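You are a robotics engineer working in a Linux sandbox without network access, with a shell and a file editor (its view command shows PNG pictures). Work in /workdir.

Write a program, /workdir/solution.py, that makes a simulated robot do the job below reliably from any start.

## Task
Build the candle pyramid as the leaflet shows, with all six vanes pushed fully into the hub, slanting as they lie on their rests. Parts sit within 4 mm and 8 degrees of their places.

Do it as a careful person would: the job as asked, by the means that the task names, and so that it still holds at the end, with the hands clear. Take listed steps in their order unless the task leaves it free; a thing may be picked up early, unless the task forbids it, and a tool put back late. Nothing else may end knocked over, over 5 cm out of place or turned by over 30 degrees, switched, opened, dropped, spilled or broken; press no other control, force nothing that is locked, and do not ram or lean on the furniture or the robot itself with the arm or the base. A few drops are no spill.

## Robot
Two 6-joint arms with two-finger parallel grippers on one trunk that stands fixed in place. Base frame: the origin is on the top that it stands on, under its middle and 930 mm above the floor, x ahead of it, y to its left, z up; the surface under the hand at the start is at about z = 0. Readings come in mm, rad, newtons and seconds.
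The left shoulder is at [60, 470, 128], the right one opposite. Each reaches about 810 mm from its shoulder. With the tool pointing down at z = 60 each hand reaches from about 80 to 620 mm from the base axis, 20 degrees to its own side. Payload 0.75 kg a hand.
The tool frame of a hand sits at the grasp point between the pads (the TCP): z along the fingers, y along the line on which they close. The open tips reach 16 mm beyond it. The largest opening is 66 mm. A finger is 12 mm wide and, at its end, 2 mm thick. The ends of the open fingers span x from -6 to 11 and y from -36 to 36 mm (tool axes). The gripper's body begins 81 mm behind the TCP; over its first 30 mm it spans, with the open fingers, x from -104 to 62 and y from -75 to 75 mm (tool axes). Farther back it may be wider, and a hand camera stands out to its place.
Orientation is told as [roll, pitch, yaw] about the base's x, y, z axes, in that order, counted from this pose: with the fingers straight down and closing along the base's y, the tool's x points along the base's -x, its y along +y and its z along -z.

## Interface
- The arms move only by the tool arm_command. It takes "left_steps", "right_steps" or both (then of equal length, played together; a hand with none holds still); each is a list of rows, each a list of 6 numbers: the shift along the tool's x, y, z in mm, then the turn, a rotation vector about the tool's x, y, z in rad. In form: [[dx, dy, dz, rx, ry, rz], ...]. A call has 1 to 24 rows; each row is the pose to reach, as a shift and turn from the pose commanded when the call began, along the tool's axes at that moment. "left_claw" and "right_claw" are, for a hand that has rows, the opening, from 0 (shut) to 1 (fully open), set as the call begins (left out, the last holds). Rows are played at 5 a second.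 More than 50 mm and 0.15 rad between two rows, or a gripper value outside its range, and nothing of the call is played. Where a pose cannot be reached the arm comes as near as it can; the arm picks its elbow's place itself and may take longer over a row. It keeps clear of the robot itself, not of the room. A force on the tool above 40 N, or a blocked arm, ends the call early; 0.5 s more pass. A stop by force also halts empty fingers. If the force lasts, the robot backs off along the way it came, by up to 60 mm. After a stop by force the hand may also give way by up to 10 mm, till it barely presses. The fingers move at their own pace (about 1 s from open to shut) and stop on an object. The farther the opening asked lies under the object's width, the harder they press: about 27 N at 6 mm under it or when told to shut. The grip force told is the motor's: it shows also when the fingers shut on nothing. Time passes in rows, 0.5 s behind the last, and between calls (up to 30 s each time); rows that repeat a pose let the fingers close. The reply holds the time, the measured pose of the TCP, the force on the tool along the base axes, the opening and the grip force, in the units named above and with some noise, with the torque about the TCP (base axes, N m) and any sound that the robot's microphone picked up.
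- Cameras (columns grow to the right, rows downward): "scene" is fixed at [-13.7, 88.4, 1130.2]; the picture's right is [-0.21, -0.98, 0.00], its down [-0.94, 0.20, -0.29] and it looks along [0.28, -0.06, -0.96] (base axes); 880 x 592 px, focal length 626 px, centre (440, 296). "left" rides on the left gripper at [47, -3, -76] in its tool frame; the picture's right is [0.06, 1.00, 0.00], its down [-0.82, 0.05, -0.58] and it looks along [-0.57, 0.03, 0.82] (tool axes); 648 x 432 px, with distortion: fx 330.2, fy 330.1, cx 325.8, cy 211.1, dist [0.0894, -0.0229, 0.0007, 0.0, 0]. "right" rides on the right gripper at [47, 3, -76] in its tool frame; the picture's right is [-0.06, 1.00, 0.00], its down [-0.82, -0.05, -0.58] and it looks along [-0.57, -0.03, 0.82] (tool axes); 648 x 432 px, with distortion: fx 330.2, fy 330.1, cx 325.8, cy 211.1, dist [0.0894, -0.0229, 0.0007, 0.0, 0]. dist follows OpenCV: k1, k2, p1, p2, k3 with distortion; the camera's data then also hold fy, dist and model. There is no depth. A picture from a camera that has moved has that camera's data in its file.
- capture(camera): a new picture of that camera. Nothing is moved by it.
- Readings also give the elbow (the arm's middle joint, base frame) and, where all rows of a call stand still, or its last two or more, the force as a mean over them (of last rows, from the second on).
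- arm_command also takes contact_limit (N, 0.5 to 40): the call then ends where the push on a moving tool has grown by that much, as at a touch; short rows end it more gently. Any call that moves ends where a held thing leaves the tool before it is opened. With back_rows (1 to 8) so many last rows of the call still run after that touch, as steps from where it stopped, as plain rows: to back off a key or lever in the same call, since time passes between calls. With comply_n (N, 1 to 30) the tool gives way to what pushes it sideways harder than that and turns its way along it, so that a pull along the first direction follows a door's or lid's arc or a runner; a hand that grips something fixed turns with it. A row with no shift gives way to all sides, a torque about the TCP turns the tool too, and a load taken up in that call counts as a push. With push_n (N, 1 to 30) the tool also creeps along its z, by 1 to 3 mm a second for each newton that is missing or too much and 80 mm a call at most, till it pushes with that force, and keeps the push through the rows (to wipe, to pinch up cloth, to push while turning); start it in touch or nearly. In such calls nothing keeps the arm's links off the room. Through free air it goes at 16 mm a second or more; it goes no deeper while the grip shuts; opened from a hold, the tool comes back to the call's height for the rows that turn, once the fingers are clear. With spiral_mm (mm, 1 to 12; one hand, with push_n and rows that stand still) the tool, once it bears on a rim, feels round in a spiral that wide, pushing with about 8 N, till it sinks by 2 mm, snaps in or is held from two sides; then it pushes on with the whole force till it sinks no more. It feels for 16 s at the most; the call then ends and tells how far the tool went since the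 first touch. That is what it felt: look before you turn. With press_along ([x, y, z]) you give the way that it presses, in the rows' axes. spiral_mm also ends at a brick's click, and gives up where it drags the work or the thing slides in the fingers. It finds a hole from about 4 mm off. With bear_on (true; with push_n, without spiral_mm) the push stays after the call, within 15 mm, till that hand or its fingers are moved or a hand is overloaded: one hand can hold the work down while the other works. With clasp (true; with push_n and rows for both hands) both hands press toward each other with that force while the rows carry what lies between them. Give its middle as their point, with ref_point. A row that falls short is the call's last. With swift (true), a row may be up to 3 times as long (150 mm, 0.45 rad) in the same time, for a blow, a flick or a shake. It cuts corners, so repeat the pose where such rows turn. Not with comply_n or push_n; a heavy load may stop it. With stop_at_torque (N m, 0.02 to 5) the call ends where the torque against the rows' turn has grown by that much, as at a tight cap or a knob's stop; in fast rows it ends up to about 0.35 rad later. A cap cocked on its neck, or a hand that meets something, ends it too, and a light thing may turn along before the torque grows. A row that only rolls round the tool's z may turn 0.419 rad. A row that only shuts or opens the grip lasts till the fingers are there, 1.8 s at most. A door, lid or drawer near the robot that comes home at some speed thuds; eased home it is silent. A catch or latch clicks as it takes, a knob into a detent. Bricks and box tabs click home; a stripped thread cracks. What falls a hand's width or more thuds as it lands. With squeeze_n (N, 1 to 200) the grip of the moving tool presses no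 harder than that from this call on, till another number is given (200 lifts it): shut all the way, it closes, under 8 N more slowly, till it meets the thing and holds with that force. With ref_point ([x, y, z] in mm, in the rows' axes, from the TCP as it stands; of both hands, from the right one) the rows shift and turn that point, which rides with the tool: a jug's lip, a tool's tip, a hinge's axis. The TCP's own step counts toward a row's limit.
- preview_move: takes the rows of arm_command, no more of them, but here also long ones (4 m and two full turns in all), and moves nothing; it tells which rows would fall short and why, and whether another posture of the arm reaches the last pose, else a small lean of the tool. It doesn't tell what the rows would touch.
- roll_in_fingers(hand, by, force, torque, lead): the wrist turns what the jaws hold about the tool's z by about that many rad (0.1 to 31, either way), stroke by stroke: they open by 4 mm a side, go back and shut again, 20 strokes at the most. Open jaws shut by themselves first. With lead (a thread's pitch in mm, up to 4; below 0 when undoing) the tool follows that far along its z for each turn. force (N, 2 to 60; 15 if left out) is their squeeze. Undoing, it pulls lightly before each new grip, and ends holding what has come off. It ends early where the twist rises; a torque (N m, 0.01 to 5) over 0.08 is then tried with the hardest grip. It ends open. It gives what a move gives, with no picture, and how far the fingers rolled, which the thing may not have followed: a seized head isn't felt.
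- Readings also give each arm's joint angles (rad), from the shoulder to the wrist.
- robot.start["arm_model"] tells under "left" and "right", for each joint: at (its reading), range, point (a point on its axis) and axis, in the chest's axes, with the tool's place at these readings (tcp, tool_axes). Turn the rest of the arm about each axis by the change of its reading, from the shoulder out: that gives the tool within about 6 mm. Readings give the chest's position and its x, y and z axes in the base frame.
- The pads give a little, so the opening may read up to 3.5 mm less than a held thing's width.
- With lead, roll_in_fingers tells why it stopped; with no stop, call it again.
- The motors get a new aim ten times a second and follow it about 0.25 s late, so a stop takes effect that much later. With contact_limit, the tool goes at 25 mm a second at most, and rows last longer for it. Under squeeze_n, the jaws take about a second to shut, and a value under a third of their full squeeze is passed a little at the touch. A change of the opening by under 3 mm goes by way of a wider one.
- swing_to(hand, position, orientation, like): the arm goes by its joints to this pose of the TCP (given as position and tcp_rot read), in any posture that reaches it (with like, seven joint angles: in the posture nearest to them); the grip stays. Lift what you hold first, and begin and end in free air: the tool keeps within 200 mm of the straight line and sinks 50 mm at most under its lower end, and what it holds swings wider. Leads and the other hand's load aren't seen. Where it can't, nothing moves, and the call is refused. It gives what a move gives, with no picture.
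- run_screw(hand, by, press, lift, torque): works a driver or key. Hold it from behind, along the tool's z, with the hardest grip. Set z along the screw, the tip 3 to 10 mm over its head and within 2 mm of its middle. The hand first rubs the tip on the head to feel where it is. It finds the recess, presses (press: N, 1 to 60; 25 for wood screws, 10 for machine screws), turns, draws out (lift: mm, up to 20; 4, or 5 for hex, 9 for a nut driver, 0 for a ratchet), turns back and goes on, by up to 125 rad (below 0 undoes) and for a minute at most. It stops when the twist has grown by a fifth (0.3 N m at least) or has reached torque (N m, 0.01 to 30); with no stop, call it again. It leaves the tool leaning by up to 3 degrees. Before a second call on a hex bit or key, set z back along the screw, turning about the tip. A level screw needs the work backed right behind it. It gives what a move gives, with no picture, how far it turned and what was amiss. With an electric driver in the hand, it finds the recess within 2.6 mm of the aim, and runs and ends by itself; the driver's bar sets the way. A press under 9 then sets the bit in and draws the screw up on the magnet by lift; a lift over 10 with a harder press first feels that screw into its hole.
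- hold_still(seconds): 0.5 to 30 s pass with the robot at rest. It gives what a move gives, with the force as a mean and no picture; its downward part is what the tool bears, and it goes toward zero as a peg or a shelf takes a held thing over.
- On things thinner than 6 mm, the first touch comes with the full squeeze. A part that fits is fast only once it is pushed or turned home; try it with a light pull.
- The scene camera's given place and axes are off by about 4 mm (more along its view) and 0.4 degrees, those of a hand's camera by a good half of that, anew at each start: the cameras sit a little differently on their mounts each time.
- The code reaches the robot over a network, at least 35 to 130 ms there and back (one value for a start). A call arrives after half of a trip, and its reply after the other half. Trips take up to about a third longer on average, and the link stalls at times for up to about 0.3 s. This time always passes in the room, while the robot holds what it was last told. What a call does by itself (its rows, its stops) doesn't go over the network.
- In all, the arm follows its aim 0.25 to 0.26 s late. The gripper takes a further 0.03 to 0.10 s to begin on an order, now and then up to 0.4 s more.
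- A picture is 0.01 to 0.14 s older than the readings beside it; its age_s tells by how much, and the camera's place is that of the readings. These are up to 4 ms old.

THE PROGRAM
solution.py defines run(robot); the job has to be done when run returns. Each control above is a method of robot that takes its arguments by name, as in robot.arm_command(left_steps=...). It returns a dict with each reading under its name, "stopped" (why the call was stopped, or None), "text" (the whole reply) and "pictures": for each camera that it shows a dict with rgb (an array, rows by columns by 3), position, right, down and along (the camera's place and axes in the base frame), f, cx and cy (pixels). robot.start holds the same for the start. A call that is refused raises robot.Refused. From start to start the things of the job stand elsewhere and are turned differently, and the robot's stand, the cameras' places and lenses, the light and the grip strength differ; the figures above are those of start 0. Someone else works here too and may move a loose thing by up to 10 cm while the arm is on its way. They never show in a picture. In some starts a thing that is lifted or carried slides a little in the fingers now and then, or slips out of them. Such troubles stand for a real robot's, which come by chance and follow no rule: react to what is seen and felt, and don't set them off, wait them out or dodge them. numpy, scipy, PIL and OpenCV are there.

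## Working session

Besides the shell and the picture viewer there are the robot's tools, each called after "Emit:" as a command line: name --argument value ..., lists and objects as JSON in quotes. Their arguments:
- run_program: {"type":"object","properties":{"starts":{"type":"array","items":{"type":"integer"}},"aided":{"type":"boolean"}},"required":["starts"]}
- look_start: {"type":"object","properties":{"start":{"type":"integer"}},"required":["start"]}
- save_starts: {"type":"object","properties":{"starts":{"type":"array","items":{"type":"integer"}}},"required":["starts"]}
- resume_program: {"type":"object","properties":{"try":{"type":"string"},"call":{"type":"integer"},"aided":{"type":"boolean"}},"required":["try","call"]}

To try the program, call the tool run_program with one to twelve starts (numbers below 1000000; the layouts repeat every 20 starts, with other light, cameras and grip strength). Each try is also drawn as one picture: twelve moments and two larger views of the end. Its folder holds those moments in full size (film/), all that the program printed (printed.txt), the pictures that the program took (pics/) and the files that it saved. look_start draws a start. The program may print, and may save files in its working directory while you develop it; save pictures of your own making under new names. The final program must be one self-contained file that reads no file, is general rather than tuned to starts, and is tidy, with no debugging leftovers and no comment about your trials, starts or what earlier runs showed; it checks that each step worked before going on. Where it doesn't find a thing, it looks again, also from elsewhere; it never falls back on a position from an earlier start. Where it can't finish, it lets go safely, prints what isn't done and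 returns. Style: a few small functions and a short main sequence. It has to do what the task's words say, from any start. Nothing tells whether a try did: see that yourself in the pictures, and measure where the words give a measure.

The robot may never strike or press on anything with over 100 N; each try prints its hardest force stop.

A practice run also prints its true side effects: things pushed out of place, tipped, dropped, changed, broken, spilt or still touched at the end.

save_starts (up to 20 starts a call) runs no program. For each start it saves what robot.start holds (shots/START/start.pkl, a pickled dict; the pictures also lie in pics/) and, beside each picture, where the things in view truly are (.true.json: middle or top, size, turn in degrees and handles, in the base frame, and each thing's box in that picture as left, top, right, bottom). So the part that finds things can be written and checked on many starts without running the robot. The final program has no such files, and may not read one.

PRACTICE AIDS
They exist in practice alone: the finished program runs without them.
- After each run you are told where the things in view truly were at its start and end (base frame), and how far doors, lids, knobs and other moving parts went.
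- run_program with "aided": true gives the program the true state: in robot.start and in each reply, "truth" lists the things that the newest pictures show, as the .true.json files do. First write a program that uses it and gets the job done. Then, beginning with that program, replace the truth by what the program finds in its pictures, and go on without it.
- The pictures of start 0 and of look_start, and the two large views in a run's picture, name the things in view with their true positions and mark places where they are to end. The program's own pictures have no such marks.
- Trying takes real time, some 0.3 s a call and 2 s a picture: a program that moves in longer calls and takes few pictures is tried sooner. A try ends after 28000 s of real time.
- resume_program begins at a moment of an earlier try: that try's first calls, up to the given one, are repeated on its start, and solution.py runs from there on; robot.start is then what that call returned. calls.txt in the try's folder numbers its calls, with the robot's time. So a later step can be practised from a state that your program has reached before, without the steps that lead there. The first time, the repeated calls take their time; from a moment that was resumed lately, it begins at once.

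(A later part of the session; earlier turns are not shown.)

```bash
cd /workdir; cat src/d_fit.py; cat dev/debug.py dev/ev.sh dev/replay.py dev/state.py
```

```text
# ---------------------------------------------------------------- fitting shapes to pictures

def camera_pose(picture):
    u, _, vt = np.linalg.svd(np.column_stack([picture['right'], picture['down'], picture['along']]))
    return pose(picture['position'], u @ vt)


class View(Frame):
    """A picture, the pose of its camera and the bodies that may show in it."""

    def __init__(self, picture, T, parent=None, bodies=()):
        super().__init__(T, None, parent)
        self.bodies = list(bodies)
        self.rgb = np.asarray(picture['rgb'], 'f4')
        self.tint = tint(self.rgb)
        self.size = np.array(self.rgb.shape[1::-1])
        self.f = np.array([picture['f'], picture.get('fy', picture['f'])])
        self.centre = np.array([picture['cx'], picture['cy']]) - 0.5
        self.dist = np.array(picture.get('dist', np.zeros(5)), float)

    def project(self, points):
        p = apply(inv(self.world()), points)
        xy = p[..., :2] / np.maximum(p[..., 2:], 1e-3)
        k1, k2, p1, p2, k3 = self.dist
        x, y = xy[..., 0], xy[..., 1]
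        r2 = np.minimum(x * x + y * y, 2.0)
        skew = np.stack([2 * p1 * x * y + p2 * (r2 + 2 * x * x), p1 * (r2 + 2 * y * y) + 2 * p2 * x * y], -1)
        bent = xy * (1 + r2 * (k1 + r2 * (k2 + r2 * k3)))[..., None] + np.clip(skew, -0.01, 0.01)
        return bent * self.f + self.centre

    def rays(self, pixels):
        flat = ((np.reshape(pixels, (-1, 1, 2)) - self.centre) / self.f).astype(float)
        xy = cv2.undistortPoints(flat, np.eye(3), self.dist)[:, 0]
        return unit(np.c_[xy, np.ones(len(xy))]) @ self.world()[:3, :3].T

    def eye(self):
        return self.world()[:3, 3]

    def on_level(self, pixels, z):
        rays = self.rays(pixels)
        return self.eye() + rays * ((z - self.eye()[2]) / np.minimum(rays[:, 2:], -1e-3))

    def inside(self, pixels, margin=3):
        return np.all((pixels > margin) & (pixels < self.size - 1 - margin), -1)

    def freeze(self, moving):
        """Keep the camera and the moving bodies where they stand now."""
        self.T, self.parent = self.world(), None
        self.bodies = [Frame(b.world(), b.shape) if b in moving else b for b in self.bodies]

    def expect(self, pixels, bodies=None):
        return cast(self.bodies if bodies is None else bodies, self.eye(), self.rays(pixels))

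    def materials(self):
        """The likeliest material of each pixel, with the light's colour taken from the mat and the table."""
        grid = np.mgrid[8:self.size[0]:16, 8:self.size[1]:16].reshape(2, -1).T
        material = self.expect(grid)[1]
        ground = np.isin(material, [MATERIAL['mat'], MATERIAL['table']])
        light = np.median(np.vstack([self.rgb[grid[:, 1], grid[:, 0]][ground] / RGB[material[ground]], [1, 1, 1]]), 0)
        entries = [(MATERIAL[name], RGB[MATERIAL[name]] * dim + glare) for name, dims, glares in PALETTE
                   for dim in np.geomspace(*dims, 7) for glare in glares]
        palette = tint(np.minimum(np.array([rgb for _, rgb in entries]) * light, 255))
        seen = tint(cv2.GaussianBlur(self.rgb, (0, 0), 0.7))
        nearest = (seen @ (2 * palette.T) - np.sum(palette ** 2, 1)).argmax(2)
        return np.array([m for m, _ in entries])[nearest]


PALETTE = [('table', (0.4, 1.3), [0]), ('mat', (0.52, 1.35), [0]), ('walnut', (0.45, 1.25), [0]),
           ('pine', (0.45, 1.2), [0]), ('brass', (0.4, 1.1), [0]), ('red', (0.35, 1.25), [0, 25]),
           ('black', (0.3, 1.4), [0]), ('green', (0.5, 1.1), [0, 35, 70]), ('paper', (0.7, 1.1), [0])]


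def tint(rgb):
    """Colours in a space where brightness counts for less than hue."""
    log = np.log(rgb + 20).astype('f4')
    return log - 0.65 * log.mean(-1, keepdims=True)


def lookup(image, pixels):
    return cv2.remap(image, pixels[..., 0].astype('f4'), pixels[..., 1].astype('f4'), cv2.INTER_LINEAR,
                     borderMode=cv2.BORDER_REPLICATE)


def shade(material, normal):
    return RGB[material] * (0.68 + 0.32 * np.maximum(normal[:, 2:], -0.1))


class Edges:
    """The edge points that a view should show, with the change of colour across each."""

    def __init__(self, view, subjects, wanted=None, spacing=5.0):
        self.view, eye = view, view.eye()
        self.subjects = [b for b in view.bodies if b in subjects]
        rows = []
        for number, body in enumerate(self.subjects):
            e = body.shape.outline(apply(inv(body.world()), eye))
            T = body.world()
            p = apply(T, e[:, :3])
            a, b = view.project(p), view.project(p + 0.1 * e[:, 3:] @ T[:3, :3].T)
            gap = np.linalg.norm(b - a, axis=1) * 10 * EDGE_STEP
            share = gap / (spacing * 0.4 if wanted and body in wanted else spacing)
            keep = view.inside(a) & (np.arange(len(e)) * 0.618034 % 1 < share)
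            rows.append(np.c_[np.full(len(e), number), e[:, :3], p, a, unit(b - a)[:, ::-1] * [1, -1]][keep])
        rows = np.vstack(rows + [np.zeros((0, 11))])
        if len(rows):
            distance = np.linalg.norm(rows[:, 4:7] - eye, axis=1)
            rows = rows[cast(view.bodies, eye, unit(rows[:, 4:7] - eye))[0] > distance - 0.4]
        change = np.zeros((len(rows), 3))
        if len(rows):
            pixels = rows[:, 7:9] + np.array([-2.4, -0.7, 0.7, 2.4])[:, None, None] * rows[:, 9:11]
            _, material, normal, _ = cast(view.bodies, eye, view.rays(pixels))
            colour, material = tint(shade(material, normal)).reshape(4, -1, 3), material.reshape(4, -1)
            change = colour[2] - colour[1]
            size = np.linalg.norm(change, axis=1)
            clutter = np.linalg.norm(colour[1] - colour[0], axis=1) + np.linalg.norm(colour[3] - colour[2], axis=1)
            keep = (size > np.where(material[1] == material[2], 0.19, 0.13)) & (clutter < np.maximum(0.9 * size, 0.2))
            rows, change = rows[keep], change[keep]
        self.owner, self.local, self.normal = rows[:, 0].astype(int), rows[:, 1:4], rows[:, 9:11]
        self.change = unit(change)

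    def of(self, body):
        return self.owner == (self.subjects.index(body) if body in self.subjects else -1)

    def points(self):
        T = np.array([b.world() for b in self.subjects] + [np.eye(4)])[self.owner]
        return np.einsum('nij,nj->ni', T[:, :3, :3], self.local) + T[:, :3, 3]

    def motion(self, frames):
        """The points' pixels, and how these move with each frame's six freedoms."""
        p = self.points()
        pixels = self.view.project(p)
        slope = np.stack([self.view.project(p + 0.01 * d) - pixels for d in np.eye(3)], -1) * 100
        J = np.zeros((len(p), 2, 6 * len(frames)))
        for k, frame in enumerate(frames):
            rides = np.array([frame in b.chain() for b in self.subjects] + [False])[self.owner]
            sign = rides.astype(float) - (frame in self.view.chain())
            if sign.any():
                T = frame.world()
                along = slope @ T[:3, :3] * sign[:, None, None]
                J[:, :, 6 * k:6 * k + 6] = np.concatenate([along, np.cross(apply(inv(T), p)[:, None], along)], 2)
        return pixels, J

    def search(self, reach):
        """Find each point's edge along its normal, to a part of a pixel."""
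        pixels = self.view.project(self.points())
        self.found, self.weight = pixels, np.zeros(len(pixels))
        if not len(pixels):
            return
        s = np.arange(-2 * reach - 4, 2 * reach + 5) / 2
        line = pixels[:, None] + s[:, None] * self.normal[:, None]
        aside = self.normal[:, None, ::-1] * [1, -1]
        rgb = sum(lookup(self.view.rgb, line + k * aside) for k in (-0.8, 0, 0.8)) / 3
        jump = tint(rgb[:, 6:]) - tint(rgb[:, :-6])
        strength = np.einsum('nsk,nk->ns', jump, self.change)
        strength *= np.clip((abs(strength) / (np.linalg.norm(jump, axis=2) + 1e-6) - 0.2) / 0.5, 0, 1)
        s = s[3:-3]
        slope = np.linalg.norm(rgb[:, 5:-1] - rgb[:, 1:-5], axis=2)
        peak = (slope[:, 1:-1] >= slope[:, :-2]) & (slope[:, 1:-1] > slope[:, 2:])
        merit = peak * np.sqrt(np.maximum(strength[:, 1:-1], 0)) * (1 - 0.5 * (s[1:-1] / reach) ** 2)
        k, n = merit.argmax(1) + 1, np.arange(len(pixels))
        a, b, c = slope[n, k - 1], slope[n, k], slope[n, k + 1]
        shift = s[k] + 0.25 * np.clip((a - c) / np.minimum(a - 2 * b + c, -1e-6), -1, 1)
        self.found = pixels + shift[:, None] * self.normal
        self.weight = np.clip((strength[n, k] - 0.035) / 0.09, 0, 1) * (merit.max(1) > 0)

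    def misses(self):
        return np.sum((self.found - self.view.project(self.points())) * self.normal, 1)


def spread(shift, tilt, pivot=(0, 0, 0)):
    """The root of a pose's covariance, from mm and from degrees about a pivot."""
    root = np.diag(np.r_[np.broadcast_to(shift, 3), rad(np.broadcast_to(tilt, 3))] + 1e-6)
    root[:3, 3:] = np.cross(pivot, root[3:, 3:]).T
    return root


class Fit:
    """Moves the free frames, each within its spread, till the subjects' edges lie on those in the views."""

    def __init__(self, views, subjects, free):
        self.views, self.subjects, self.frames = views, subjects, list(free)
        self.prior = [f.T.copy() for f in self.frames]
        self.root = np.zeros((6 * len(free),) * 2)
        for k, f in enumerate(self.frames):
            self.root[6 * k:6 * k + 6, 6 * k:6 * k + 6] = free[f]
        self.x = np.zeros(len(self.root))

    def set(self, x):
        self.x = x
        for f, T, v in zip(self.frames, self.prior, (self.root @ x).reshape(-1, 6)):
            f.T = T @ step(v)

    def sample(self, spacing=5.0):
        self.edges = [Edges(v, self.subjects, self.frames, spacing) for v in self.views]

    def sweep(self, width=2.5, budget=5000):
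        """Try a grid over the freedoms that move the edges most; returns the grid's step in pixels."""
        self.sample(9.0)
        sets = [(e, *e.motion(self.frames)) for e in self.edges if len(e.owner)]
        if not sets:
            return 0
        A = np.vstack([J.reshape(-1, len(self.x)) for _, _, J in sets]) @ self.root
        size, modes = np.linalg.eigh(A.T @ A / (len(A) / 2))
        size, pitch = np.sqrt(np.maximum(size, 1e-12)), 2.0
        while np.prod(2 * np.floor(width * size / pitch) + 1) > budget:
            pitch *= 1.1
        ticks = [np.arange(-n, n + 1) * pitch / s for s, n in zip(size, np.floor(width * size / pitch))]
        grid = np.array(list(itertools.product(*ticks))) @ modes.T
        score, count = np.zeros(len(grid)), 0
        for e, pixels, J in sets:
            soft = cv2.GaussianBlur(e.view.tint, (0, 0), pitch * 0.5)
            slopes = np.dstack([np.gradient(soft, axis=1), np.gradient(soft, axis=0)]).reshape(-1, 6) * (pitch + 1)
            want = (e.normal[:, :, None] * e.change[:, None]).reshape(-1, 6).astype('f4')
            for i in range(0, len(pixels), 1 + len(pixels) // 400):
                at = np.clip(pixels[i] + 0.5 + grid @ (J[i] @ self.root).T, 0, e.view.size - 1).astype(int)
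                g = slopes[at[:, 1] * e.view.size[0] + at[:, 0]]
                power = np.sum(g * g, 1)
                score += np.maximum(g @ want[i], 0) ** 2 / (power + 0.004)
                count += 1
        self.set(self.x + grid[np.argmax(score / count - 0.004 * np.sum((grid + self.x) ** 2, 1))])
        return pitch

    def solve(self, softness):
        for _ in range(4):
            H, g = np.eye(len(self.x)), -self.x
            for e in self.edges:
                pixels, J = e.motion(self.frames)
                A = np.einsum('nk,nkj->nj', e.normal, J) @ self.root
                miss = np.sum((e.found - pixels) * e.normal, 1)
                w = e.weight / (1 + (miss / softness) ** 2) ** 2 / max(softness, 1.0) ** 2
                H, g = H + A.T @ (A * w[:, None]), g + A.T @ (w * miss)
            self.set(self.x + np.linalg.solve(H, g))
        self.covariance = self.root @ np.linalg.inv(H) @ self.root.T

    def refine(self, reaches=(8, 5, 3, 2)):
        self.x = np.linalg.solve(self.root, np.concatenate([offset(T, f.T) for T, f in zip(self.prior, self.frames)]))
        for reach in reaches:
            self.sample()
            for _ in range(2):
                for e in self.edges:
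                    e.search(reach)
                self.solve(reach * 0.5)
        return self

    def expected(self, body):
        """The number of the body's edge points that the pictures should show."""
        return sum(e.of(body).sum() for e in self.edges)

    def support(self, *bodies):
        """The share and the number of the bodies' edge points that the pictures bear out."""
        good = np.concatenate([((e.weight > 0.15) & (abs(e.misses()) < 1.1))[e.of(b)]
                               for e in self.edges for b in bodies])
        return good.sum() / max(len(good), 1), int(good.sum())

    def filled(self, body):
        """The share of the body's picture that has its colour."""
        matches = [[]]
        for view in self.views:
            corners = np.clip(view.project(apply(body.world(), body.shape.skin)), 0, view.size - 1).astype(int)
            (x0, y0), (x1, y1) = corners.min(0), corners.max(0) + 1
            pixels = np.mgrid[x0:x1:3, y0:y1:3].reshape(2, -1).T
            _, material, _, number = view.expect(pixels)
            own = np.array([b is body for b in view.bodies] + [False])[number]
            matches.append((view.materials[pixels[:, 1], pixels[:, 0]] == material)[own])
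        return np.concatenate(matches).sum() / max(len(np.concatenate(matches)), 1)

    def doubt(self, frame):
        k = 6 * self.frames.index(frame)
        return self.covariance[k:k + 6, k:k + 6]

# ---- development hooks
_print=print; LOGFILE=[]
def print(*a):
    if not LOGFILE: LOGFILE.append(open('log.txt','w'))
    _print(*a,file=LOGFILE[0],flush=True)
    if str(a[0]).startswith(('Stopped','Not in','The pyr')): _print(*a)
LOG=dict(follow=[],calls=[]); NLOOK=[0]; NCALL=[0]; NOW=[0.]
def fmt(T): return '%s tilt%.1f yaw%.1f'%(T[:3,3].round(1),angle_between(T[:3,2],Z),deg(heading(T[:3,0])))
def desc(T): return 'az%.0f lean%.0f %s'%(deg(heading(T[:3,2])),angle_between(T[:3,2],-Z),'up' if T[2,0]>0 else 'dn')
class Spy:
    def __init__(s,r): s.r=r; s.start=r.start; s.Refused=r.Refused
    def __getattr__(s,n):
        def f(**k):
            NCALL[0]+=1
            r=getattr(s.r,n)(**k)
            if r.get('time'): NOW[0]=r['time']
            extra=[l for l in r['text'].split('\n') if l and not l.startswith(('time','left_','right_','chest','stops so far')) and 'joints allow a turn' not in l] if n!='capture' else []
            if r.get('stopped') or extra: print('  ! call',NCALL[0],n,r.get('stopped'),extra)
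            return r
        return f
_look=look
def look(bench,arms,doubts=None,earlier=()):
    t=time.process_time(); before=[a.tool() for a in arms]; P0={p:p.T.copy() for p in doubts or {}}
    NLOOK[0]+=1; pickle.dump(dict(state=get_state(bench),call=NCALL[0],arms=[a.name for a in arms],doubts=[(bench.parts.index(p),r) for p,r in (doubts or {}).items()]),open('K%03d.pkl'%NLOOK[0],'wb'))
    fit=_look(bench,arms,doubts,earlier)
    s=' look%d c%d t%.0f'%(NLOOK[0],NCALL[0],NOW[0])
    for a,T in zip(arms,before):
        o=offset(T,a.tool()); s+=' %s %.1fmm %.2fd'%(a.name[0],norm(o[:3]),deg(norm(o[3:])))
    s+=' marks %.2f/%d'%fit.support(*bench.landmarks())+' base %.2f'%fit.support(bench.base)[0]
    for p,T in P0.items():
        o=offset(T,p.T); s+=' | %s %.2f/%d d%.1f,%.1f %s'%(p.kind.name,*fit.support(p),norm(o[:3]),deg(norm(o[3:])),fmt(p.world()))
    print(s+' cpu%.1f'%(time.process_time()-t))
    ims=[draw(e) for e in fit.edges[:len(arms)]]
    cv2.imwrite('L%03d.jpg'%NLOOK[0],np.hstack(ims)[...,::-1],[1,90])
    return fit
_peek=peek; LAST=['']
def peek(bench,doubts):
    P0={p:p.world() for p in doubts}
    NLOOK[0]+=1; pickle.dump(dict(state=get_state(bench),call=NCALL[0],arms=['left','right'],doubts=[(bench.parts.index(p),r) for p,r in doubts.items()]),open('K%03d.pkl'%NLOOK[0],'wb'))
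    fit=_peek(bench,doubts)
    LAST[0]=' peek%d c%d t%.0f'%(NLOOK[0],NCALL[0],NOW[0])+''.join(' | %s %.2f/%d d%.1f,%.1f'%(p.kind.name,*fit.support(p),norm(offset(T,p.world())[:3]),deg(norm(offset(T,p.world())[3:]))) for p,T in P0.items())
    cv2.imwrite('L%03d.jpg'%NLOOK[0],np.hstack([draw(e) for e in fit.edges])[...,::-1],[1,90])
    return fit
_dc=Insertion.depth_check
def _depth_check(self):
    sf=self.place.shortfall; got=[]
    self.place.shortfall=lambda k,p:(got.append((sf(k,p),offset(self.place.poses[k],p.world()))),got[-1][0])[1]
    r=_dc(self); del self.place.shortfall
    print(LAST[0],'=> short %.1f aside %.1f'%got[0][0][:2],'rot',deg(got[0][1][3:]).round(1),'off',got[0][1][:3].round(1),'' if r[0]<99 else 'REJECTED'); return r
Insertion.depth_check=_depth_check
_judge=judge
def judge(part,place):
    k=int(np.argmin([s[1]+.2*s[2] for s in [place.shortfall(k,part) for k in range(len(place.seats))]])); r=_judge(part,place)
    print(' judged',part.kind.name,r,'short %.1f aside %.1f turned %.1f'%place.shortfall(k,part)); return r
_ri=Insertion.run_in
def _run_in(self,d):
    _ri(self,d); print('   run_in',d,'miss',(self.part.world()[:3,3]-self.lead(d)[:3,3]).round(1),'nudge',self.nudge.round(1))
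Insertion.run_in=_run_in
_ft=find_turn
def find_turn(bench,h,views):
    y=heading(h.T[:3,0]); _ft(bench,h,views); d=deg(wrap(heading(h.T[:3,0])-y))
    if abs(d)>1.5: print('   holes %s %.1f'%(h.kind.name[:3],d))
_follow=Arm.follow
def follow(self,path,*a,**k):
    q0=self.q; r=_follow(self,path,*a,**k)
    LOG['follow'].append((self.name,NOW[0],q0,np.array(path),self.aim,self.q,self.way.copy(),0,self.force,self.held.kind.name if self.held else None))
    return r
Arm.follow=follow
_bg=best_grasp; QUIET=[0]
def best_grasp(bench,part,place,arms):
    t=time.process_time(); c,arm,g=_bg(bench,part,place,arms)
    if not QUIET[0]: print(' grasp',part.kind.name,arm.name,fmt(part.world()),None if g is None else desc(part.world()@g),'cost %.1f cpu%.1f'%(c,time.process_time()-t))
    return c,arm,g
_stg=staging
def staging(*a):
    QUIET[0]=1; t=time.process_time(); r=_stg(*a); QUIET[0]=0; print(' staging',r and len(r.seats),'cpu%.1f'%(time.process_time()-t)); return r
_grip=Arm.grip
def grip(self,w,**k):
    _grip(self,w,**k)
    if w==0: print('  gripped',self.width)
Arm.grip=grip
_id=identify
def identify(bench,views,part):
    t=time.process_time(); r=_id(bench,views,part); print(' identify',part.kind.name,r,fmt(part.T),'cpu%.1f'%(time.process_time()-t)); return r
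def save_state(bench,tag):
    pickle.dump(get_state(bench),open('S%04d.pkl'%NCALL[0],'wb')); print('== state',tag,'call',NCALL[0],'t%.0f'%NOW[0])
def load_state(bench,f):
    set_state(bench,pickle.load(open(f,'rb'))); NCALL[0]=int(f[-8:-4])
_fp=fit_part
def fit_part(bench,part):
    save_state(bench,'before %s %d'%(part.kind.name,bench.parts.index(part))); return _fp(bench,part)
_ph=press_home; _tr=turn_rotor; _pa=put_aside
def press_home(bench,part):
    save_state(bench,'before press %d'%bench.parts.index(part)); return _ph(bench,part)
def turn_rotor(bench,part):
    save_state(bench,'before rotor %d'%bench.parts.index(part)); _tr(bench,part); print('swing left %.0f'%deg(turn_to_face(bench,part.world()[:3,0])-np.pi/3))
_fb=follow_base
def follow_base(bench,views):
    try: _fb(bench,views)
    finally: print('swing base',fmt(bench.base.T))
def put_aside(bench,arm): print('staging aside'); _pa(bench,arm)
_run=run
def run(robot):
    try:
        robot=Spy(robot)
        if not RESUME: return _run(robot)
        robot.start=dict(robot.start,pictures=pickle.load(open('/workdir/shots/0/start.pkl','rb'))['pictures'])
        if 'left_position' not in robot.start: robot.start.update({k:v for k,v in robot.hold_still(seconds=.5).items() if k!='pictures'})
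        bench=Bench(robot); load_state(bench,'/workdir/runs/'+RESUME); resumed(bench)
    finally: pickle.dump(LOG,open('log.pkl','wb'))
def resumed(bench):
    try: build(bench)
    except Failed as e: print('Stopped:',e)
    finish(bench)
_route=route
def route(bench,arm,goal):
    t=time.process_time(); r=_route(bench,arm,goal); t=time.process_time()-t
    if t>1.5: print('  route cpu%.1f'%t)
    if r is None:
        print('no route',arm.name,deg(arm.q),deg(goal),[gap_at(bench,arm,q,20) for q in (arm.q,goal)])
    return r
#!/bin/sh
# ev.sh RUN : one line per part, with setbacks and notes
python3 - "$@" <<'P'
import sys,re
for run in sys.argv[1:]:
    print('####',run); out=''; last=None
    for l in open(f'/workdir/runs/{run}/'+('log.txt' if __import__('os').path.exists(f'/workdir/runs/{run}/log.txt') else 'printed.txt')):
        l=l.strip(); m=re.match(r'== state before (\w+) (\d+) call (\d+) t(\d+)',l)
        if m: out+='\n%s%s c%s t%s:'%(m[1][:3],m[2],m[3],m[4])
        elif l.startswith('grasp'): w=l.split(); out+=' '+w[2][0]+('NONE' if 'None' in l else '/'.join(re.findall(r'az\S+|lean\S+| up | dn ',l)).replace(' ',''))
        elif l.startswith('gripped'): out+=' g'+l.split()[1]
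        elif l.startswith('peek'): out+=' '+re.search(r'short (\S+)',l)[1]+('!' if 'REJ' in l else '')
        elif l.startswith('run_in -'): out+=' >'
        elif l.startswith('judged'): w=l.split(); out+='' if float(w[6])>30 else ' %s%s'%(w[2][0],w[4])
        elif l.startswith('!'): out+=' !'+re.sub(r"arm_command (None )?|call |out of reach, approached as far as the arm can: row \d+ |\(1 is at the shoulder\)",'',l[2:])[:75]
        elif l.startswith(('Setback','Stopped','Not in','The pyr','While','swing','staging','holes')): out+=' <'+l.replace('Setback: ','')[:50]+'>'
        elif l.startswith('identify') and 'False' in l: out+=' idF'
    seen=set()
    for l in out.split('\n'):
        if l not in seen: print(l[:int(__import__('os').environ.get('W',420))])
        seen.add(l)
P
"Replay the saved looks of a run offline."
exec(open('/workdir/dev/dv.py').read())
exec(open('/workdir/dev/state.py').read())
def picfiles(run):
    "call number -> picture file (without ending)"
    calls=[int(l.split()[0]) for l in open(f'/workdir/runs/{run}/calls.txt') if 'capture' in l]
    fs=sorted((f[:-4] for f in glob.glob(f'/workdir/runs/{run}/pics/*.png') if not os.path.basename(f).startswith('000')),key=lambda f:int(os.path.basename(f).split('_')[0]))
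    return dict(zip(calls[::-1],fs[::-1]))
def picture(run,call):
    f=picfiles(run)[call]; p=json.load(open(f+'.json')); p['rgb']=cv2.imread(f+'.png')[...,::-1]; return p
class Tape:
    def __init__(s,run,call): s.start=pickle.load(open('/workdir/shots/0/start.pkl','rb')); s.call=call; s.run=run
    def capture(s,camera):
        s.call+=1; assert picfiles(s.run)[s.call].endswith(camera); return dict(pictures={camera:picture(s.run,s.call)})
def restore(run,k):
    K=pickle.load(open(f'/workdir/runs/{run}/K{k:03d}.pkl','rb'))
    b=Bench(Tape(run,K['call'])); set_state(b,K['state'])
    return b,[getattr(b,h) for h in K['arms']],{(b.base if i=='base' else b.parts[i]):r for i,r in K['doubts']}
def zoom(rgb,x,y,w,h,s,gamma=.75):
    im=(255*(np.asarray(rgb)[y:y+h,x:x+w]/255.)**gamma).astype('u1'); return cv2.resize(im,None,fx=s,fy=s,interpolation=cv2.INTER_CUBIC)
def get_state(bench):
    idx=lambda p: None if p is None else 'base' if p is bench.base else ('hand' if p in [a.hand for a in bench.arms] else bench.parts.index(p))
    return dict(base=bench.base.T,stand=bench.stand.T,scene=bench.scene_error,parts=[dict({k:v for k,v in p.__dict__.items() if k not in ('shape','kind','parent')},parent=idx(p.parent)) for p in bench.parts],
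      arms=[dict({k:getattr(a,k) for k in 'error covariance nominal_camera aim adrift way q width'.split()},cam=a.camera.T,held=idx(a.held)) for a in bench.arms])
def set_state(bench,st):
    bench.base.T=st.get('base',pose()); bench.stand.T=st['stand']; bench.scene_error=st['scene']
    for p,x in zip(bench.parts,st['parts']):
        p.__dict__.update(x); p.parent=bench.parts[x['parent']] if isinstance(x['parent'],int) else bench.base if x['parent']=='base' else None
    for a,d in zip(bench.arms,st['arms']):
        d=dict(d); a.camera.T=d.pop('cam'); h=d.pop('held'); a.adrift=d['aim'] is None; a.__dict__.update(d); a.show()
        if h is not None: a.held=bench.parts[h]; a.held.parent=a.hand
```

```bash
cd /workdir; cat src/a_geom.py src/c_model.py; cat dev/fake.py dev/fk.py dev/dry.sh dev/mk.sh dev/x_early.py dev/x_move.py
```

```text
import collections
import contextlib
import functools
import itertools

import cv2
import numpy as np
from scipy.sparse.csgraph import dijkstra
from scipy.spatial import ConvexHull
from scipy.spatial.transform import Rotation

rad, deg = np.radians, np.degrees
X, Y, Z = np.eye(3)


class Failed(Exception):
    """A step did not work; the message says what was seen or felt."""


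# ---------------------------------------------------------------- poses (4 x 4, mm)

def unit(v):
    return v / np.maximum(np.linalg.norm(v, axis=-1, keepdims=True), 1e-12)


def norm(v):
    return float(np.linalg.norm(v))


def wrap(angle, period=2 * np.pi):
    return (angle + period / 2) % period - period / 2


def pose(p=(0, 0, 0), R=None):
    T = np.eye(4)
    T[:3, 3] = p
    if R is not None:
        T[:3, :3] = R
    return T


def rot(v):
    return cv2.Rodrigues(np.asarray(v, float))[0]


def turn(v):
    return pose(R=rot(v))


def inv(T):
    return pose(-T[:3, :3].T @ T[:3, 3], T[:3, :3].T)


def apply(T, points):
    return np.asarray(points, float) @ T[:3, :3].T + T[:3, 3]


def step(v):
    """The pose for a shift and a rotation vector."""
    return pose(v[:3], rot(v[3:]))


def offset(A, B):
    """Shift and rotation vector that lead from A to B, along A's axes."""
    D = inv(A) @ B
    return np.r_[D[:3, 3], Rotation.from_matrix(D[:3, :3]).as_rotvec()]


def shifted(T, v):
    return pose(T[:3, 3] + v, T[:3, :3])


def rot_between(a, b):
    axis = np.cross(a, b)
    if norm(axis) < 1e-9 and a @ b < 0:
        return rot(np.pi * unit(np.cross(a, [0.6, 0.8, 0.01])))
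    return rot(unit(axis) * np.arctan2(norm(axis), a @ b))


def angle_between(a, b):
    return deg(np.arctan2(norm(np.cross(a, b)), a @ b))


def heading(v):
    return np.arctan2(v[1], v[0])


def level(angle):
    return np.array([np.cos(angle), np.sin(angle), 0.0])


# ---------------------------------------------------------------- the kit (origin: the table under the base's middle)

MAT_TOP, BASE_TOP, BEARING_TOP = 12.0, 32.0, 36.0
MAT_X, MAT_Y = (-150, 215), (-375, 375)
PILLAR_LENGTH, PILLAR_PEG = 132.0, 11.0
SHAFT_LENGTH, DISC_TOP = 157.0, 23.4
SINGER_PEG, CROSS_THICKNESS = 9.0, 12.0
HUB_FLAT, SOCKET_HEIGHT, SOCKET_DEPTH, VANE_LENGTH = 22.0, 11.0, 13.8, 110.0
SHAFT_FOOT, PILLAR_FOOT, CROSS_FOOT, HUB_FOOT = 24.4, 21.0, 142.0, 166.0
PILLAR_HOLES = [85 * level(rad(a)) for a in (-45, 45, -135, 135)]
SINGER_HOLES = [38 * level(rad(a)) + DISC_TOP * Z for a in (0, 120, 240)]
PILLAR_RACK = [pose([x, 345, 15]) for x in (-90, -30, 30, 90)]
VANE_RESTS = [pose([x, y, 30], rot(-np.pi / 2 * Z)) for y in (-130, -262) for x in (40, -30, -100)]
CROSS_REST = pose([112, 215, MAT_TOP], rot(np.pi / 4 * Z))


def ground_level(x, y):
    return MAT_TOP * ((MAT_X[0] < x) & (x < MAT_X[1]) & (MAT_Y[0] < y) & (y < MAT_Y[1]))


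def room_shape():
    """The table, and the space that the leaflet, the wall and the carton take up."""
    s = Shape().box('table', (-360, 480), (-900, 900), (-40, 0), edges=False)
    s.block('unknown', [(x, y, z) for x, z in ((250, 0), (375, 290), (430, 290), (430, 0)) for y in (-275, 225)])
    s.box('unknown', (430, 500), (-900, 900), (0, 900), edges=False)
    return s.box('unknown', (-400, 430), (-900, -598), (0, 215), edges=False)


def lamp_shape():
    return Shape().box('unknown', (-270, 430), (262, 570), (535, 850), edges=False)


def mat_shape():
    s = Shape().box('mat', MAT_X, MAT_Y, (0, MAT_TOP - 1))
    s.box('mat', np.add(MAT_X, (1.5, -1.5)), np.add(MAT_Y, (1.5, -1.5)), (0, MAT_TOP), edges=False)
    return s.box('paper', (-146.2, -132), (-65.2, 65.2), (MAT_TOP, MAT_TOP + 0.1))


def racks_shape():
    s = Shape().box('pine', (-110, 110), (330, 360), (MAT_TOP, 26))
    s.box('pine', (-100, -40), (175, 235), (MAT_TOP, 28)).hole(-70, 205, 28, 3.2, 'knot')
    s.box('pine', (115, 145), (-270, -110), (MAT_TOP, 24))
    for y in (-130, -190, -250):
        s.hole(130, y, 24, 4.4, 'knot')
    for rest in VANE_RESTS:
        T = shifted(rest, -rest[2, 3] * Z)
        s.box('pine', (2.5, 12), (-8, 8), (MAT_TOP, 26), T)
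        for ys in ((-8, -5), (5, 8)):
            s.box('pine', (2.5, 12), ys, (26, 28), T)
        s.box('pine', (85.5, 95), (-23, -19.2), (MAT_TOP, 23.3), T)
        s.box('pine', (85.5, 95), (3.5, 11.9), (MAT_TOP, 33), T)
    return s


def base_shape():
    s = Shape().lathe('walnut', [(105, MAT_TOP), (105, BASE_TOP)])
    s.lathe('brass', [(16, BASE_TOP), (16, BEARING_TOP)]).hole(0, 0, BEARING_TOP, 3.1)
    for k, hole in enumerate(PILLAR_HOLES):
        ring = 88 * level(k * np.pi / 2)
        s.lathe('brass', [(10, BASE_TOP), (10, 41)], pose(ring)).hole(*ring[:2], 41, 6.8)
        s.hole(*hole[:2], BASE_TOP, 6.1)
    return s


def turntable_shape():
    s = Shape().lathe('green', [(56, 11.8), (56, DISC_TOP)]).lathe('steel', [(1, 0), (3, 3), (3, 11.8)])
    s.lathe('steel', [(3, DISC_TOP), (3, SHAFT_LENGTH - 2.2), (0.6, SHAFT_LENGTH)])
    for hole in SINGER_HOLES:
        s.hole(*hole, 4.2)
    return s


def singer_shape():
    s = Shape().lathe('pine', [(2.8, 0), (4, 1.2), (4, SINGER_PEG)])
    s.lathe('red', [(9.9, SINGER_PEG), (10, 27.2), (9.3, 33.2), (4.5, 41.4)])
    s.lathe('pine', [(4.5, 41.4), (6.4, 42.2), (7.2, 45.7), (6, 51)])
    return s.lathe('black', [(9.5, 51), (9.7, 52.2), (5.9, 52.2), (5.9, 59.9)])


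def pillar_shape():
    half = [(4.2, 0), (6, 2), (6, PILLAR_PEG), (10, PILLAR_PEG), (10, 21), (7.2, 26.2), (10.2, 32), (10.2, 35),
            (7.2, 41.1), (10, 44.9)]
    return Shape().lathe('pine', half + [(r, PILLAR_LENGTH - z) for r, z in half[::-1]])


def cross_shape():
    s = Shape()
    bar = [(100, 7), (94, 13), (-94, 13), (-100, 7), (-100, -7), (-94, -13), (94, -13), (100, -7)]
    for k in range(2):
        s.prism('walnut', bar, 0, CROSS_THICKNESS, turn(k * np.pi / 2 * Z))
    for k in range(4):
        s.hole(*85 * level(k * np.pi / 2)[:2], CROSS_THICKNESS, 6.3)
    s.hole(0, 0, CROSS_THICKNESS, 3.5)
    return s


def hub_shape():
    corners = [HUB_FLAT / np.cos(np.pi / 6) * level(rad(a))[:2] for a in range(30, 360, 60)]
    s = Shape().prism('red', corners, 0, 22).lathe('red', [(7.7, 22), (7.7, 37.3), (5, 40)])
    for k in range(6):
        s.box('socket', (SOCKET_HEIGHT - 4.1, SOCKET_HEIGHT + 4.1), (-4.3, 4.3), (HUB_FLAT - 0.02, HUB_FLAT + 0.02),
              turn(k * np.pi / 3 * Z) @ turn(-np.pi / 2 * Y))
    return s


def vane_shape():
    blade = [(36, -9), (98, -20), (VANE_LENGTH, -13), (VANE_LENGTH, 13), (98, 20), (36, 9)]
    return Shape().box('pine', (0, 42), (-4, 4), (-3.8, 3.8)).prism('pine', blade, -1.1, 1.1, turn(rad(30) * X))


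def rotor_shape():
    """The space that the vanes sweep."""
    return Shape().lathe('unknown', [(120, HUB_FOOT - 8), (120, HUB_FOOT + 24)])


# ---------------------------------------------------------------- the robot's body

def stand_shape():
    s = Shape().lathe('unknown', [(48, 0), (48, 100)])
    s.lathe('unknown', [(24, 100), (24, 500)], turn(-0.2 * Y))
    for y in (-470, 470):
        s.lathe('robot', [(105, 0), (105, 15), (65, 15), (65, 130)], pose([60, y, 0]))
    return s


def shoulders_shape():
    """The space round the shoulders that the robot keeps its hands out of."""
    outline = [(107, 70), (107, 118), (86, 170)]
    return Shape().lathe('unknown', outline, pose([60, -470, 0])).lathe('unknown', outline, pose([60, 470, 0]))


def finger_shape(side):
    """A finger, from its inner face; only the edges that show sharply are given."""
    c = np.array([(8.2, 0, 16), (-1.85, 0, 16), (8.2, 1.5, 16), (-1.85, 1.5, 16),
                  (22.5, 7, -55), (-27.3, 7, -55), (22.5, 32.6, -55), (-27.3, 32.6, -55)]) * [1, side, 1]
    s = Shape().block('robot', c)
    for a, b in ((0, 1), (1, 5), (2, 6)):
        s.line(c[a], c[b])
    s.corners = np.vstack([c[:4] + (c[4:] - c[:4]) * share for share in np.linspace(0, 1, 18)])
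    s.lathe('robot', [(9.6, 7), (9.6, 30)], pose([15.5, 0, -47]) @ turn(-side * np.pi / 2 * X), edges=False)
    return s.box('robot', (-27, 23), (7 * side, 30 * side), (-68, -55), edges=False)


def gripper_shape():
    s = Shape().box('robot', (-27, 22), (-75, 75), (-105, -68)).box('robot', (22, 62), (-13, 13), (-98, -66))
    s.box('robot', (-107, -55), (-27, 27), (-147, -99)).box('robot', (-55, 25), (-24, 24), (-150, -105))
    return s.box('robot', (-32, 34), (-31, 31), (-215, -150))


def link_shape():
    return Shape().box('robot', (-28, 28), (-32, 32), (-25, 325))
"Dry run on a kinematic stand-in with pictures ray-cast from the model (catches coding slips)."
import sys,os
src=open('/workdir/solution.py').read(); exec(compile(src,'solution.py','exec'))
os.makedirs('/tmp/fake'+sys.argv[1],exist_ok=True)
s=int(sys.argv[1]); st=pickle.load(open(f'/workdir/shots/{s}/start.pkl','rb'))
class Fake:
    class Refused(Exception): pass
    def __init__(f):
        f.start=st; f.b=b=Bench(f); b.stand.T=pose(-np.r_[BC[s],0]); f.t=0
        tr={}
        for c in ('scene','left','right'):
            for t in json.load(open(f'/workdir/shots/{s}/pics/000_{c}.true.json'))['things']: tr[t['name'],tuple(t['centre'])]=t
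        for name,ps in (('green turntable',[b.turntable]),('vane hub',[b.hub]),('carol singer',b.singers)):
            for p,t in zip(ps,[t for t in tr.values() if t['name']==name]):
                R=rot(rad(t['yaw'])*Z)@rot(rad(t['tilt'])*Y); p.T=pose(np.array(t['centre'])-np.r_[BC[s],0]-R@(sum(p.kind.shape.bounds)/2),R); p.found=True
        f.cmd={a.name:a.tool_reading(st) for a in b.arms}
        for a in b.arms: a.show()
    def reply(f):
        r=dict(stopped=None,text='',time=f.t)
        for a in f.b.arms:
            T=a.shoulder@links(a.q)[2]; n=a.name
            r.update({n+'_position':T[:3,3],n+'_tcp_rot':Rotation.from_matrix(T[:3,:3]@POINTING_DOWN).as_euler('xyz'),n+'_gripper_width':a.width,n+'_wrist_force':np.zeros(3),n+'_moment':np.zeros(3),n+'_gripper_force':0})
        return r
    def goto(f,a,T):
        q=joints(inv(a.shoulder)@T); sg,fr=sag_and_friction(a.q); sg,fr=sag_and_friction(q+sg); a.q=np.clip(a.q,q+sg-fr,q+sg+fr); a.show()
    def swing_to(f,hand,position,orientation):
        f.cmd[hand]=pose(position,Rotation.from_euler('xyz',orientation).as_matrix()@POINTING_DOWN); f.goto(getattr(f.b,hand),f.cmd[hand]); f.t+=1.2; return f.reply()
    def hold_still(f,seconds): f.t+=seconds; return f.reply()
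    def arm_command(f,**k):
        for a in f.b.arms:
            rows=k.get(a.name+'_steps')
            if not rows: continue
            T0=last=f.cmd[a.name]; assert len(rows)<=24; f.t+=.6+.2*len(rows)
            if a.name+'_claw' in k:
                w=k[a.name+'_claw']*66; f.t+=.6
                if a.held and w>a.width:
                    p=a.held; p.ride(None); a.held=None
                    if norm(p.T[:2,3])<90 and p.kind is not VANE: p.T[2,3]=dict(turntable=24.4,singer=38.8,pillar=21,cross=142,hub=166)[p.kind.name]
                    if p.kind is VANE: p.ride(f.b.hub)
                if w==0:
                    G=lambda p:p.shape.gap(apply(inv(p.world())@a.hand.T,PAD)[None],50)
                    p=min([p for p in f.b.parts if p.found],key=G)
                    if G(p)<5: w=p.kind.width-1.5; a.held=p; p.ride(a.hand)
                a.width=w; a.show()
            for r in rows:
                T=T0@step(np.array(r)); o=offset(last,T); assert norm(o[:3])<=50 and norm(o[3:])<=.15,o; last=T; f.goto(a,T); f.touch(a)
            f.cmd[a.name]=T
        return f.reply()
    def touch(f,a):
        p=a.held
        if not p:
            for v in f.b.vanes if a.width<1 else []:
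                if v.parent is not f.b.hub: continue
                c=apply(inv(v.world())@a.hand.T,[-5.8,0,5])
                d=apply(inv(v.world())@a.hand.T,[-9,0,-4])
                if abs(d[1])<10 and abs(d[2])<14 and 100<d[0]<110: v.T=v.T@pose(-min(110-d[0],norm(v.T[:2,3])-8.2)*X)
                elif 10<c[1]<21 and abs(c[2])<8 and 50<c[0]<100: f.b.hub.T=turn(-(21-c[1])/85*Z)@f.b.hub.T
            return
        W=p.world()
        if p.kind is VANE:
            h=f.b.hub; r=np.hypot(*W[:2,3])
            if r<21 and abs(W[2,3]-177)<5:
                h.T=turn(wrap(heading(W[:3,0])-heading(h.T[:3,0]),np.pi/3)*Z)@h.T
                if r<11: p.T=p.T@pose((11-r)*X)
        elif np.hypot(*W[:2,3])<90:
            z=dict(turntable=24.4,singer=38.8,pillar=21,cross=142,hub=166)[p.kind.name]
            if W[2,3]<z and W[2,2]>.9: p.T=p.T@pose((z-W[2,3])*Z)
    def capture(f,camera):
        p=dict(st['pictures'][camera])
        if camera!='scene':
            a=getattr(f.b,camera); T=a.shoulder@links(a.q)[2]@a.nominal_camera
            p.update(position=T[:3,3],right=T[:3,0],down=T[:3,1],along=T[:3,2])
        v=View(p,camera_pose(p),f.b.stand,f.b.bodies()); w,h=v.size
        px=np.mgrid[0:h:2,0:w:2].reshape(2,-1).T[:,::-1]+.5
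        out=[v.expect(c) for c in np.array_split(px,8)]
        col=np.vstack([shade(o[1],o[2]) for o in out]).reshape(h//2,w//2,3)
        p['rgb']=cv2.resize(np.clip(col,0,255).astype('u1'),(w,h)); return dict(pictures={camera:p},text='')
os.chdir('/tmp/fake'+sys.argv[1]); run(Fake())
import sys,re
src=open('/workdir/dev/fake.py').read().replace("os.chdir('/tmp/fake'+sys.argv[1]); run(Fake())","")
exec(src)
os.chdir('/tmp/fake'+sys.argv[1]); f=Fake()
if RESUME:
    stt=pickle.load(open('/workdir/runs/'+RESUME,'rb')); set_state(f.b,stt)
    for a in f.b.arms:
        a.error=np.zeros(18); a.camera.T=a.nominal_camera; f.cmd[a.name]=a.shoulder@links(a.aim)[2]; a.show()
        stt['arms'][a is f.b.right].update(error=np.zeros(18),cam=a.nominal_camera)
    def load_state(b,_): set_state(b,pickle.loads(pickle.dumps(stt)))
    f.start=dict(st,**f.reply())
run(f)
#!/bin/sh
# dry.sh SECONDS START : dry run of solution.py on the stand-in
cd /workdir; mkdir -p runs/fake$2; OMP_NUM_THREADS=1 timeout $1 python3 -u dev/fk.py $2 > runs/fake$2/printed.txt 2>&1; cp /tmp/fake$2/log.txt runs/fake$2/; dev/ev.sh fake$2; tail -4 runs/fake$2/printed.txt | cut -c1-200
#!/bin/sh
# mk.sh [resume-state] [extra file]: solution.py with development hooks
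cd /workdir; (cat src/[a-y]_*.py dev/tools.py dev/state.py; echo "RESUME='$1'"; cat dev/debug.py $2) > solution.py; python3 -m py_compile solution.py
_mt=Insertion.move_to; PROV=[0]
def _move_to(self,short,pace=3.0):
    if PROV[0] and self.part.kind is VANE and self.bench.vanes.index(self.part)%2==0: short=max(short,6.0)
    _mt(self,short,pace)
Insertion.move_to=_move_to
_run2=run
def run(robot):
    PROV[0]=int(abs(robot.start['pictures']['scene']['position'][0])*10)%3==0
    if PROV[0]: print('swing PROVOKED')
    _run2(robot)
_fp2=fit_part; DONE=set()
def fit_part(bench,part):
    F=getattr(bench.robot.r,'b',None)
    if F and part.kind is SINGER and 'b' not in DONE:
        DONE.add('b'); D=pose([-35,20,0],rot(rad(12)*Z)); F.base.T=D@F.base.T; F.turntable.T=D@F.turntable.T
    return _fp2(bench,part)
```

```bash
cd /workdir; cp -r src bak/src_g; W=600 dev/ev.sh 019_start83 | tail -14; W=600 dev/ev.sh 019_start94 | tail -5;  W=600 dev/ev.sh 019_start95 | head -14
```

```text
rot14 c667 t904: T0.4 T0.3 T0.5 T0.4 g0.1 T0.6 T1.5 T0.6 T0.5 <swing left 2>
van15 c680 t927: raz90/lean20/dn g6.8 > 10.6 3.5 0.3 T0.9 T1.8 T0.7 T0.6 T0.1
rot15 c710 t964: T0.9 T0.7 T0.6 T0.4 T0.3 g0.1 T1.2 T0.8 T0.4 T1.5 T0.8 <swing left 0>
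van11 c723 t986: rNONE <staging 16 cpu3.2> lNONE <no grasp for the vane>
van11 c723 t986: rNONE <staging 16 cpu3.4> lNONE <no grasp for the vane>
van11 c723 t986: rNONE <staging 16 cpu3.5> lNONE <no grasp for the vane>
van11 c723 t986: rNONE <staging 16 cpu3.6> lNONE <no grasp for the vane>
van11 c723 t986: rNONE <staging 16 cpu3.7> lNONE <no grasp for the vane>
van11 c723 t986: rNONE <staging 16 cpu3.9> lNONE <no grasp for the vane>
van11 c723 t986: rNONE <staging 16 cpu4.2> lNONE <no grasp for the vane>
van11 c723 t986: rNONE <staging 16 cpu4.3> lNONE <no grasp for the vane>
van11 c723 t986: rNONE <staging 16 cpu4.5> lNONE <no grasp for the vane>
van11 c723 t986: rNONE <staging 16 cpu4.6> lNONE <no grasp for the vane>
van11 c723 t986: rNONE <staging 16 cpu4.8> lNONE <no grasp for the vane> <Stopped: the vane step could not be finished> <Not in place: 1 x vane>
rot13 c592 t797: T0.7 T1.1 T0.4 T0.1 g0.1 T-0.3 T1.9 F2.2 T0.2 <swing left 1>
van14 c605 t819: raz90/lean20/dn g7.7 > 12.7 9.8 3.6 1.8 -0.4 T0.5 T0.7 T0.1 T0.5 T0.2
rot14 c641 t860: T0.7 T0.9 T1.2 T0.2 T0.2 g0.0 T0.6 T0.6 T0.9 T0.3 T0.5 <swing left 1>
van15 c654 t882: raz144/lean36/dn g9.7 > 14.5 > 15.8 > 17.1 > 16.7 > 14.8 > 15.8 > 14.0 <the vane does not go into its hole>
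van15 c709 t942: > 10.8 7.7 0.2 T0.6 T1.0 T1.7 T1.5 T0.5 T-0.0 T0.3 T2.0 T1.0 T0.5 T0.4 T-0.2 <The pyramid is built.>
#### 019_start95

tur0 c35 t48: raz97/lean35/dn g5.1 > 5.5 0.1 T0.1
sin2 c66 t102: lNONE <staging 16 cpu11.0> raz180/lean16/dn g18.6 raz120/lean47/up g18.6 > 4.7 0.5 T0.2
sin3 c117 t191: laz-120/lean35/dn g18.6 > 9.0 > 5.4 0.7 T0.3
sin4 c157 t255: raz-43/lean36/dn g18.9 > 8.8 > 4.3 0.7 T0.4 T0.2 T0.3 T0.5
pil5 c200 t312: laz45/lean45/dn g18.3 > 7.2 1.0 T0.2
pil6 c229 t359: laz-105/lean35/dn g18.3 <the pillar was not seen in front of its hole>
pil6 c243 t382: <the pillar was not seen in front of its hole>
pil6 c250 t390: <the pillar was not seen in front of its hole>
pil6 c257 t399: <staging aside> <no place to lay the pillar down>
pil6 c257 t399: <the pillar was not seen in front of its hole>
pil6 c264 t407: <the pillar was not seen in front of its hole>
pil6 c271 t419: <staging aside> <no place to lay the pillar down>
```

```bash
cd /workdir; W=500 dev/ev.sh 019_start83 | grep -E '^(van|rot|pre)' | head -12; awk '/look13[0-9]|peek13[0-9]|look14[0-2]|peek14[0-2]/' runs/019_start83/log.txt | cut -c1-260
```

```text
van10 c412 t566: raz90/lean20/dn g6.9 > 10.3 2.3 -0.2 T0.3
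rot10 c443 t601: T0.3 g0.0 T0.5 <swing left 0>
van11 c456 t623: raz90/lean20/dn g6.9 > 11.5 7.6 3.5 -0.0 T0.8 T0.1
rot11 c489 t662: T0.7 T0.1 g0.0 T1.2 T0.5 <swing left 1>
van12 c502 t684: raz90/lean20/dn g6.7 > 12.3 10.8 <the vane was not seen in front of its hole>
van12 c528 t714: > 12.7 12.0 > 12.2 11.6 <holes hub 59.5> <the vane was not seen in front of its hole>
van12 c556 t746: > 10.6 5.2 -0.3 T0.3 F0.9 T0.0
van11 c579 t780: rNONE <staging 16 cpu3.8> lNONE <no grasp for the vane>
van13 c581 t785: raz90/lean20/dn g6.9 > 11.9 7.1 -0.1 T0.8 T0.2 T-0.0
rot13 c611 t824: T0.8 T0.1 T0.1 g0.0 T1.3 T0.0 T0.4 <swing left 0>
rot12 c624 t846: T0.4 T0.3 T0.6 g0.0 T1.5 T0.4 T0.5 <swing left 1>
van14 c637 t868: raz90/lean20/dn g6.5 > 10.3 2.5 -0.3 T0.8 T0.7 T0.5 T0.0
 look130 c533 t728 l 1.6mm 0.40d r 0.7mm 0.08d marks 0.83/638 base 0.92 | vane 0.70/171 d0.1,0.3 [-15.1 -31.6 195.3] tilt4.8 yaw-116.2 | hub 0.85/133 d2.0,3.2 [  0.5  -0.4 166.3] tilt3.1 yaw0.6 cpu0.6
 look131 c536 t731 l 0.4mm 0.04d r 0.6mm 0.11d marks 0.82/647 base 0.91 | vane 0.69/165 d0.1,0.1 [-13.6 -22.6 186.4] tilt5.7 yaw-118.9 | hub 0.82/136 d0.2,1.1 [  0.3  -0.3 166.3] tilt3.0 yaw1.6 cpu0.6
 peek132 c539 t735 | vane 0.68/152 d0.5,0.3 | hub 0.85/163 d2.2,1.7 => short 12.7 aside 0.5 rot [ 0.8  4.3 -1.1] off [12.7  0.2  0.5] 
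 peek133 c542 t736 | vane 0.69/142 d0.7,0.3 | hub 0.75/139 d3.8,1.6 => short 12.0 aside 0.4 rot [ 0.7 -1.2  1. ] off [12.   0.2  0.3] 
 look134 c545 t738 l 0.2mm 0.01d r 0.6mm 0.05d marks 0.84/676 base 0.92 | vane 0.69/158 d0.4,0.3 [-12.9 -25.3 175.2] tilt3.1 yaw-118.1 | hub 0.76/148 d0.1,1.9 [  0.4  -0.2 166.3] tilt2.8 yaw0.2 cpu0.6
 peek135 c548 t742 | vane 0.69/156 d0.6,0.4 | hub 0.83/157 d2.3,1.6 => short 12.2 aside 0.6 rot [ 0.5  4.4 -0.9] off [12.2 -0.1  0.6] 
 peek136 c551 t744 | vane 0.70/146 d0.7,0.7 | hub 0.82/157 d4.2,1.1 => short 11.6 aside 0.1 rot [ 0.1 -0.9  0. ] off [11.6 -0.1  0.1] 
 look137 c554 t746 l 0.1mm 0.01d r 0.5mm 0.09d marks 0.78/629 base 0.85 | vane 0.61/137 d0.2,0.4 [-12.3 -24.6 176.5] tilt2.8 yaw-118.8 | hub 0.18/39 d1.2,3.8 [  0.5  -1.  165.4] tilt2.9 yaw4.5 cpu0.7
 look138 c556 t746 l 0.2mm 0.01d r 0.5mm 0.04d marks 0.78/624 base 0.85 | vane 0.61/137 d0.3,0.4 [-13.  -24.9 176.7] tilt2.9 yaw-118.7 | hub 0.23/46 d1.7,0.9 [  0.1  -1.5 163.8] tilt2.4 yaw4.2 cpu0.7
 look139 c561 t762 l 1.2mm 0.57d r 1.5mm 0.17d marks 0.83/637 base 0.92 | vane 0.84/162 d0.3,0.9 [ 19.  -31.6 194. ] tilt6.3 yaw-56.0 | hub 0.55/112 d1.1,4.2 [  1.6  -1.4 164.3] tilt3.3 yaw60.0 cpu0.6
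 look140 c564 t766 l 0.5mm 0.03d r 1.2mm 0.16d marks 0.82/616 base 0.92 | vane 0.81/161 d0.2,0.2 [ 16.  -24.6 185.2] tilt4.3 yaw-59.8 | hub 0.63/131 d2.6,1.6 [  0.8  -0.5 166.5] tilt3.5 yaw59.5 cpu0.6
 peek141 c567 t769 | vane 0.74/121 d1.2,0.3 | hub 0.62/135 d0.4,2.2 => short 10.6 aside 0.2 rot [-0.8  4.7 -1.9] off [10.6 -0.1 -0.2] 
 peek142 c570 t772 | vane 0.72/106 d1.2,0.2 | hub 0.61/125 d1.9,2.6 => short 5.2 aside 0.3 rot [-0.2 -0.9 -3. ] off [ 5.2  0.2 -0.2] 
```

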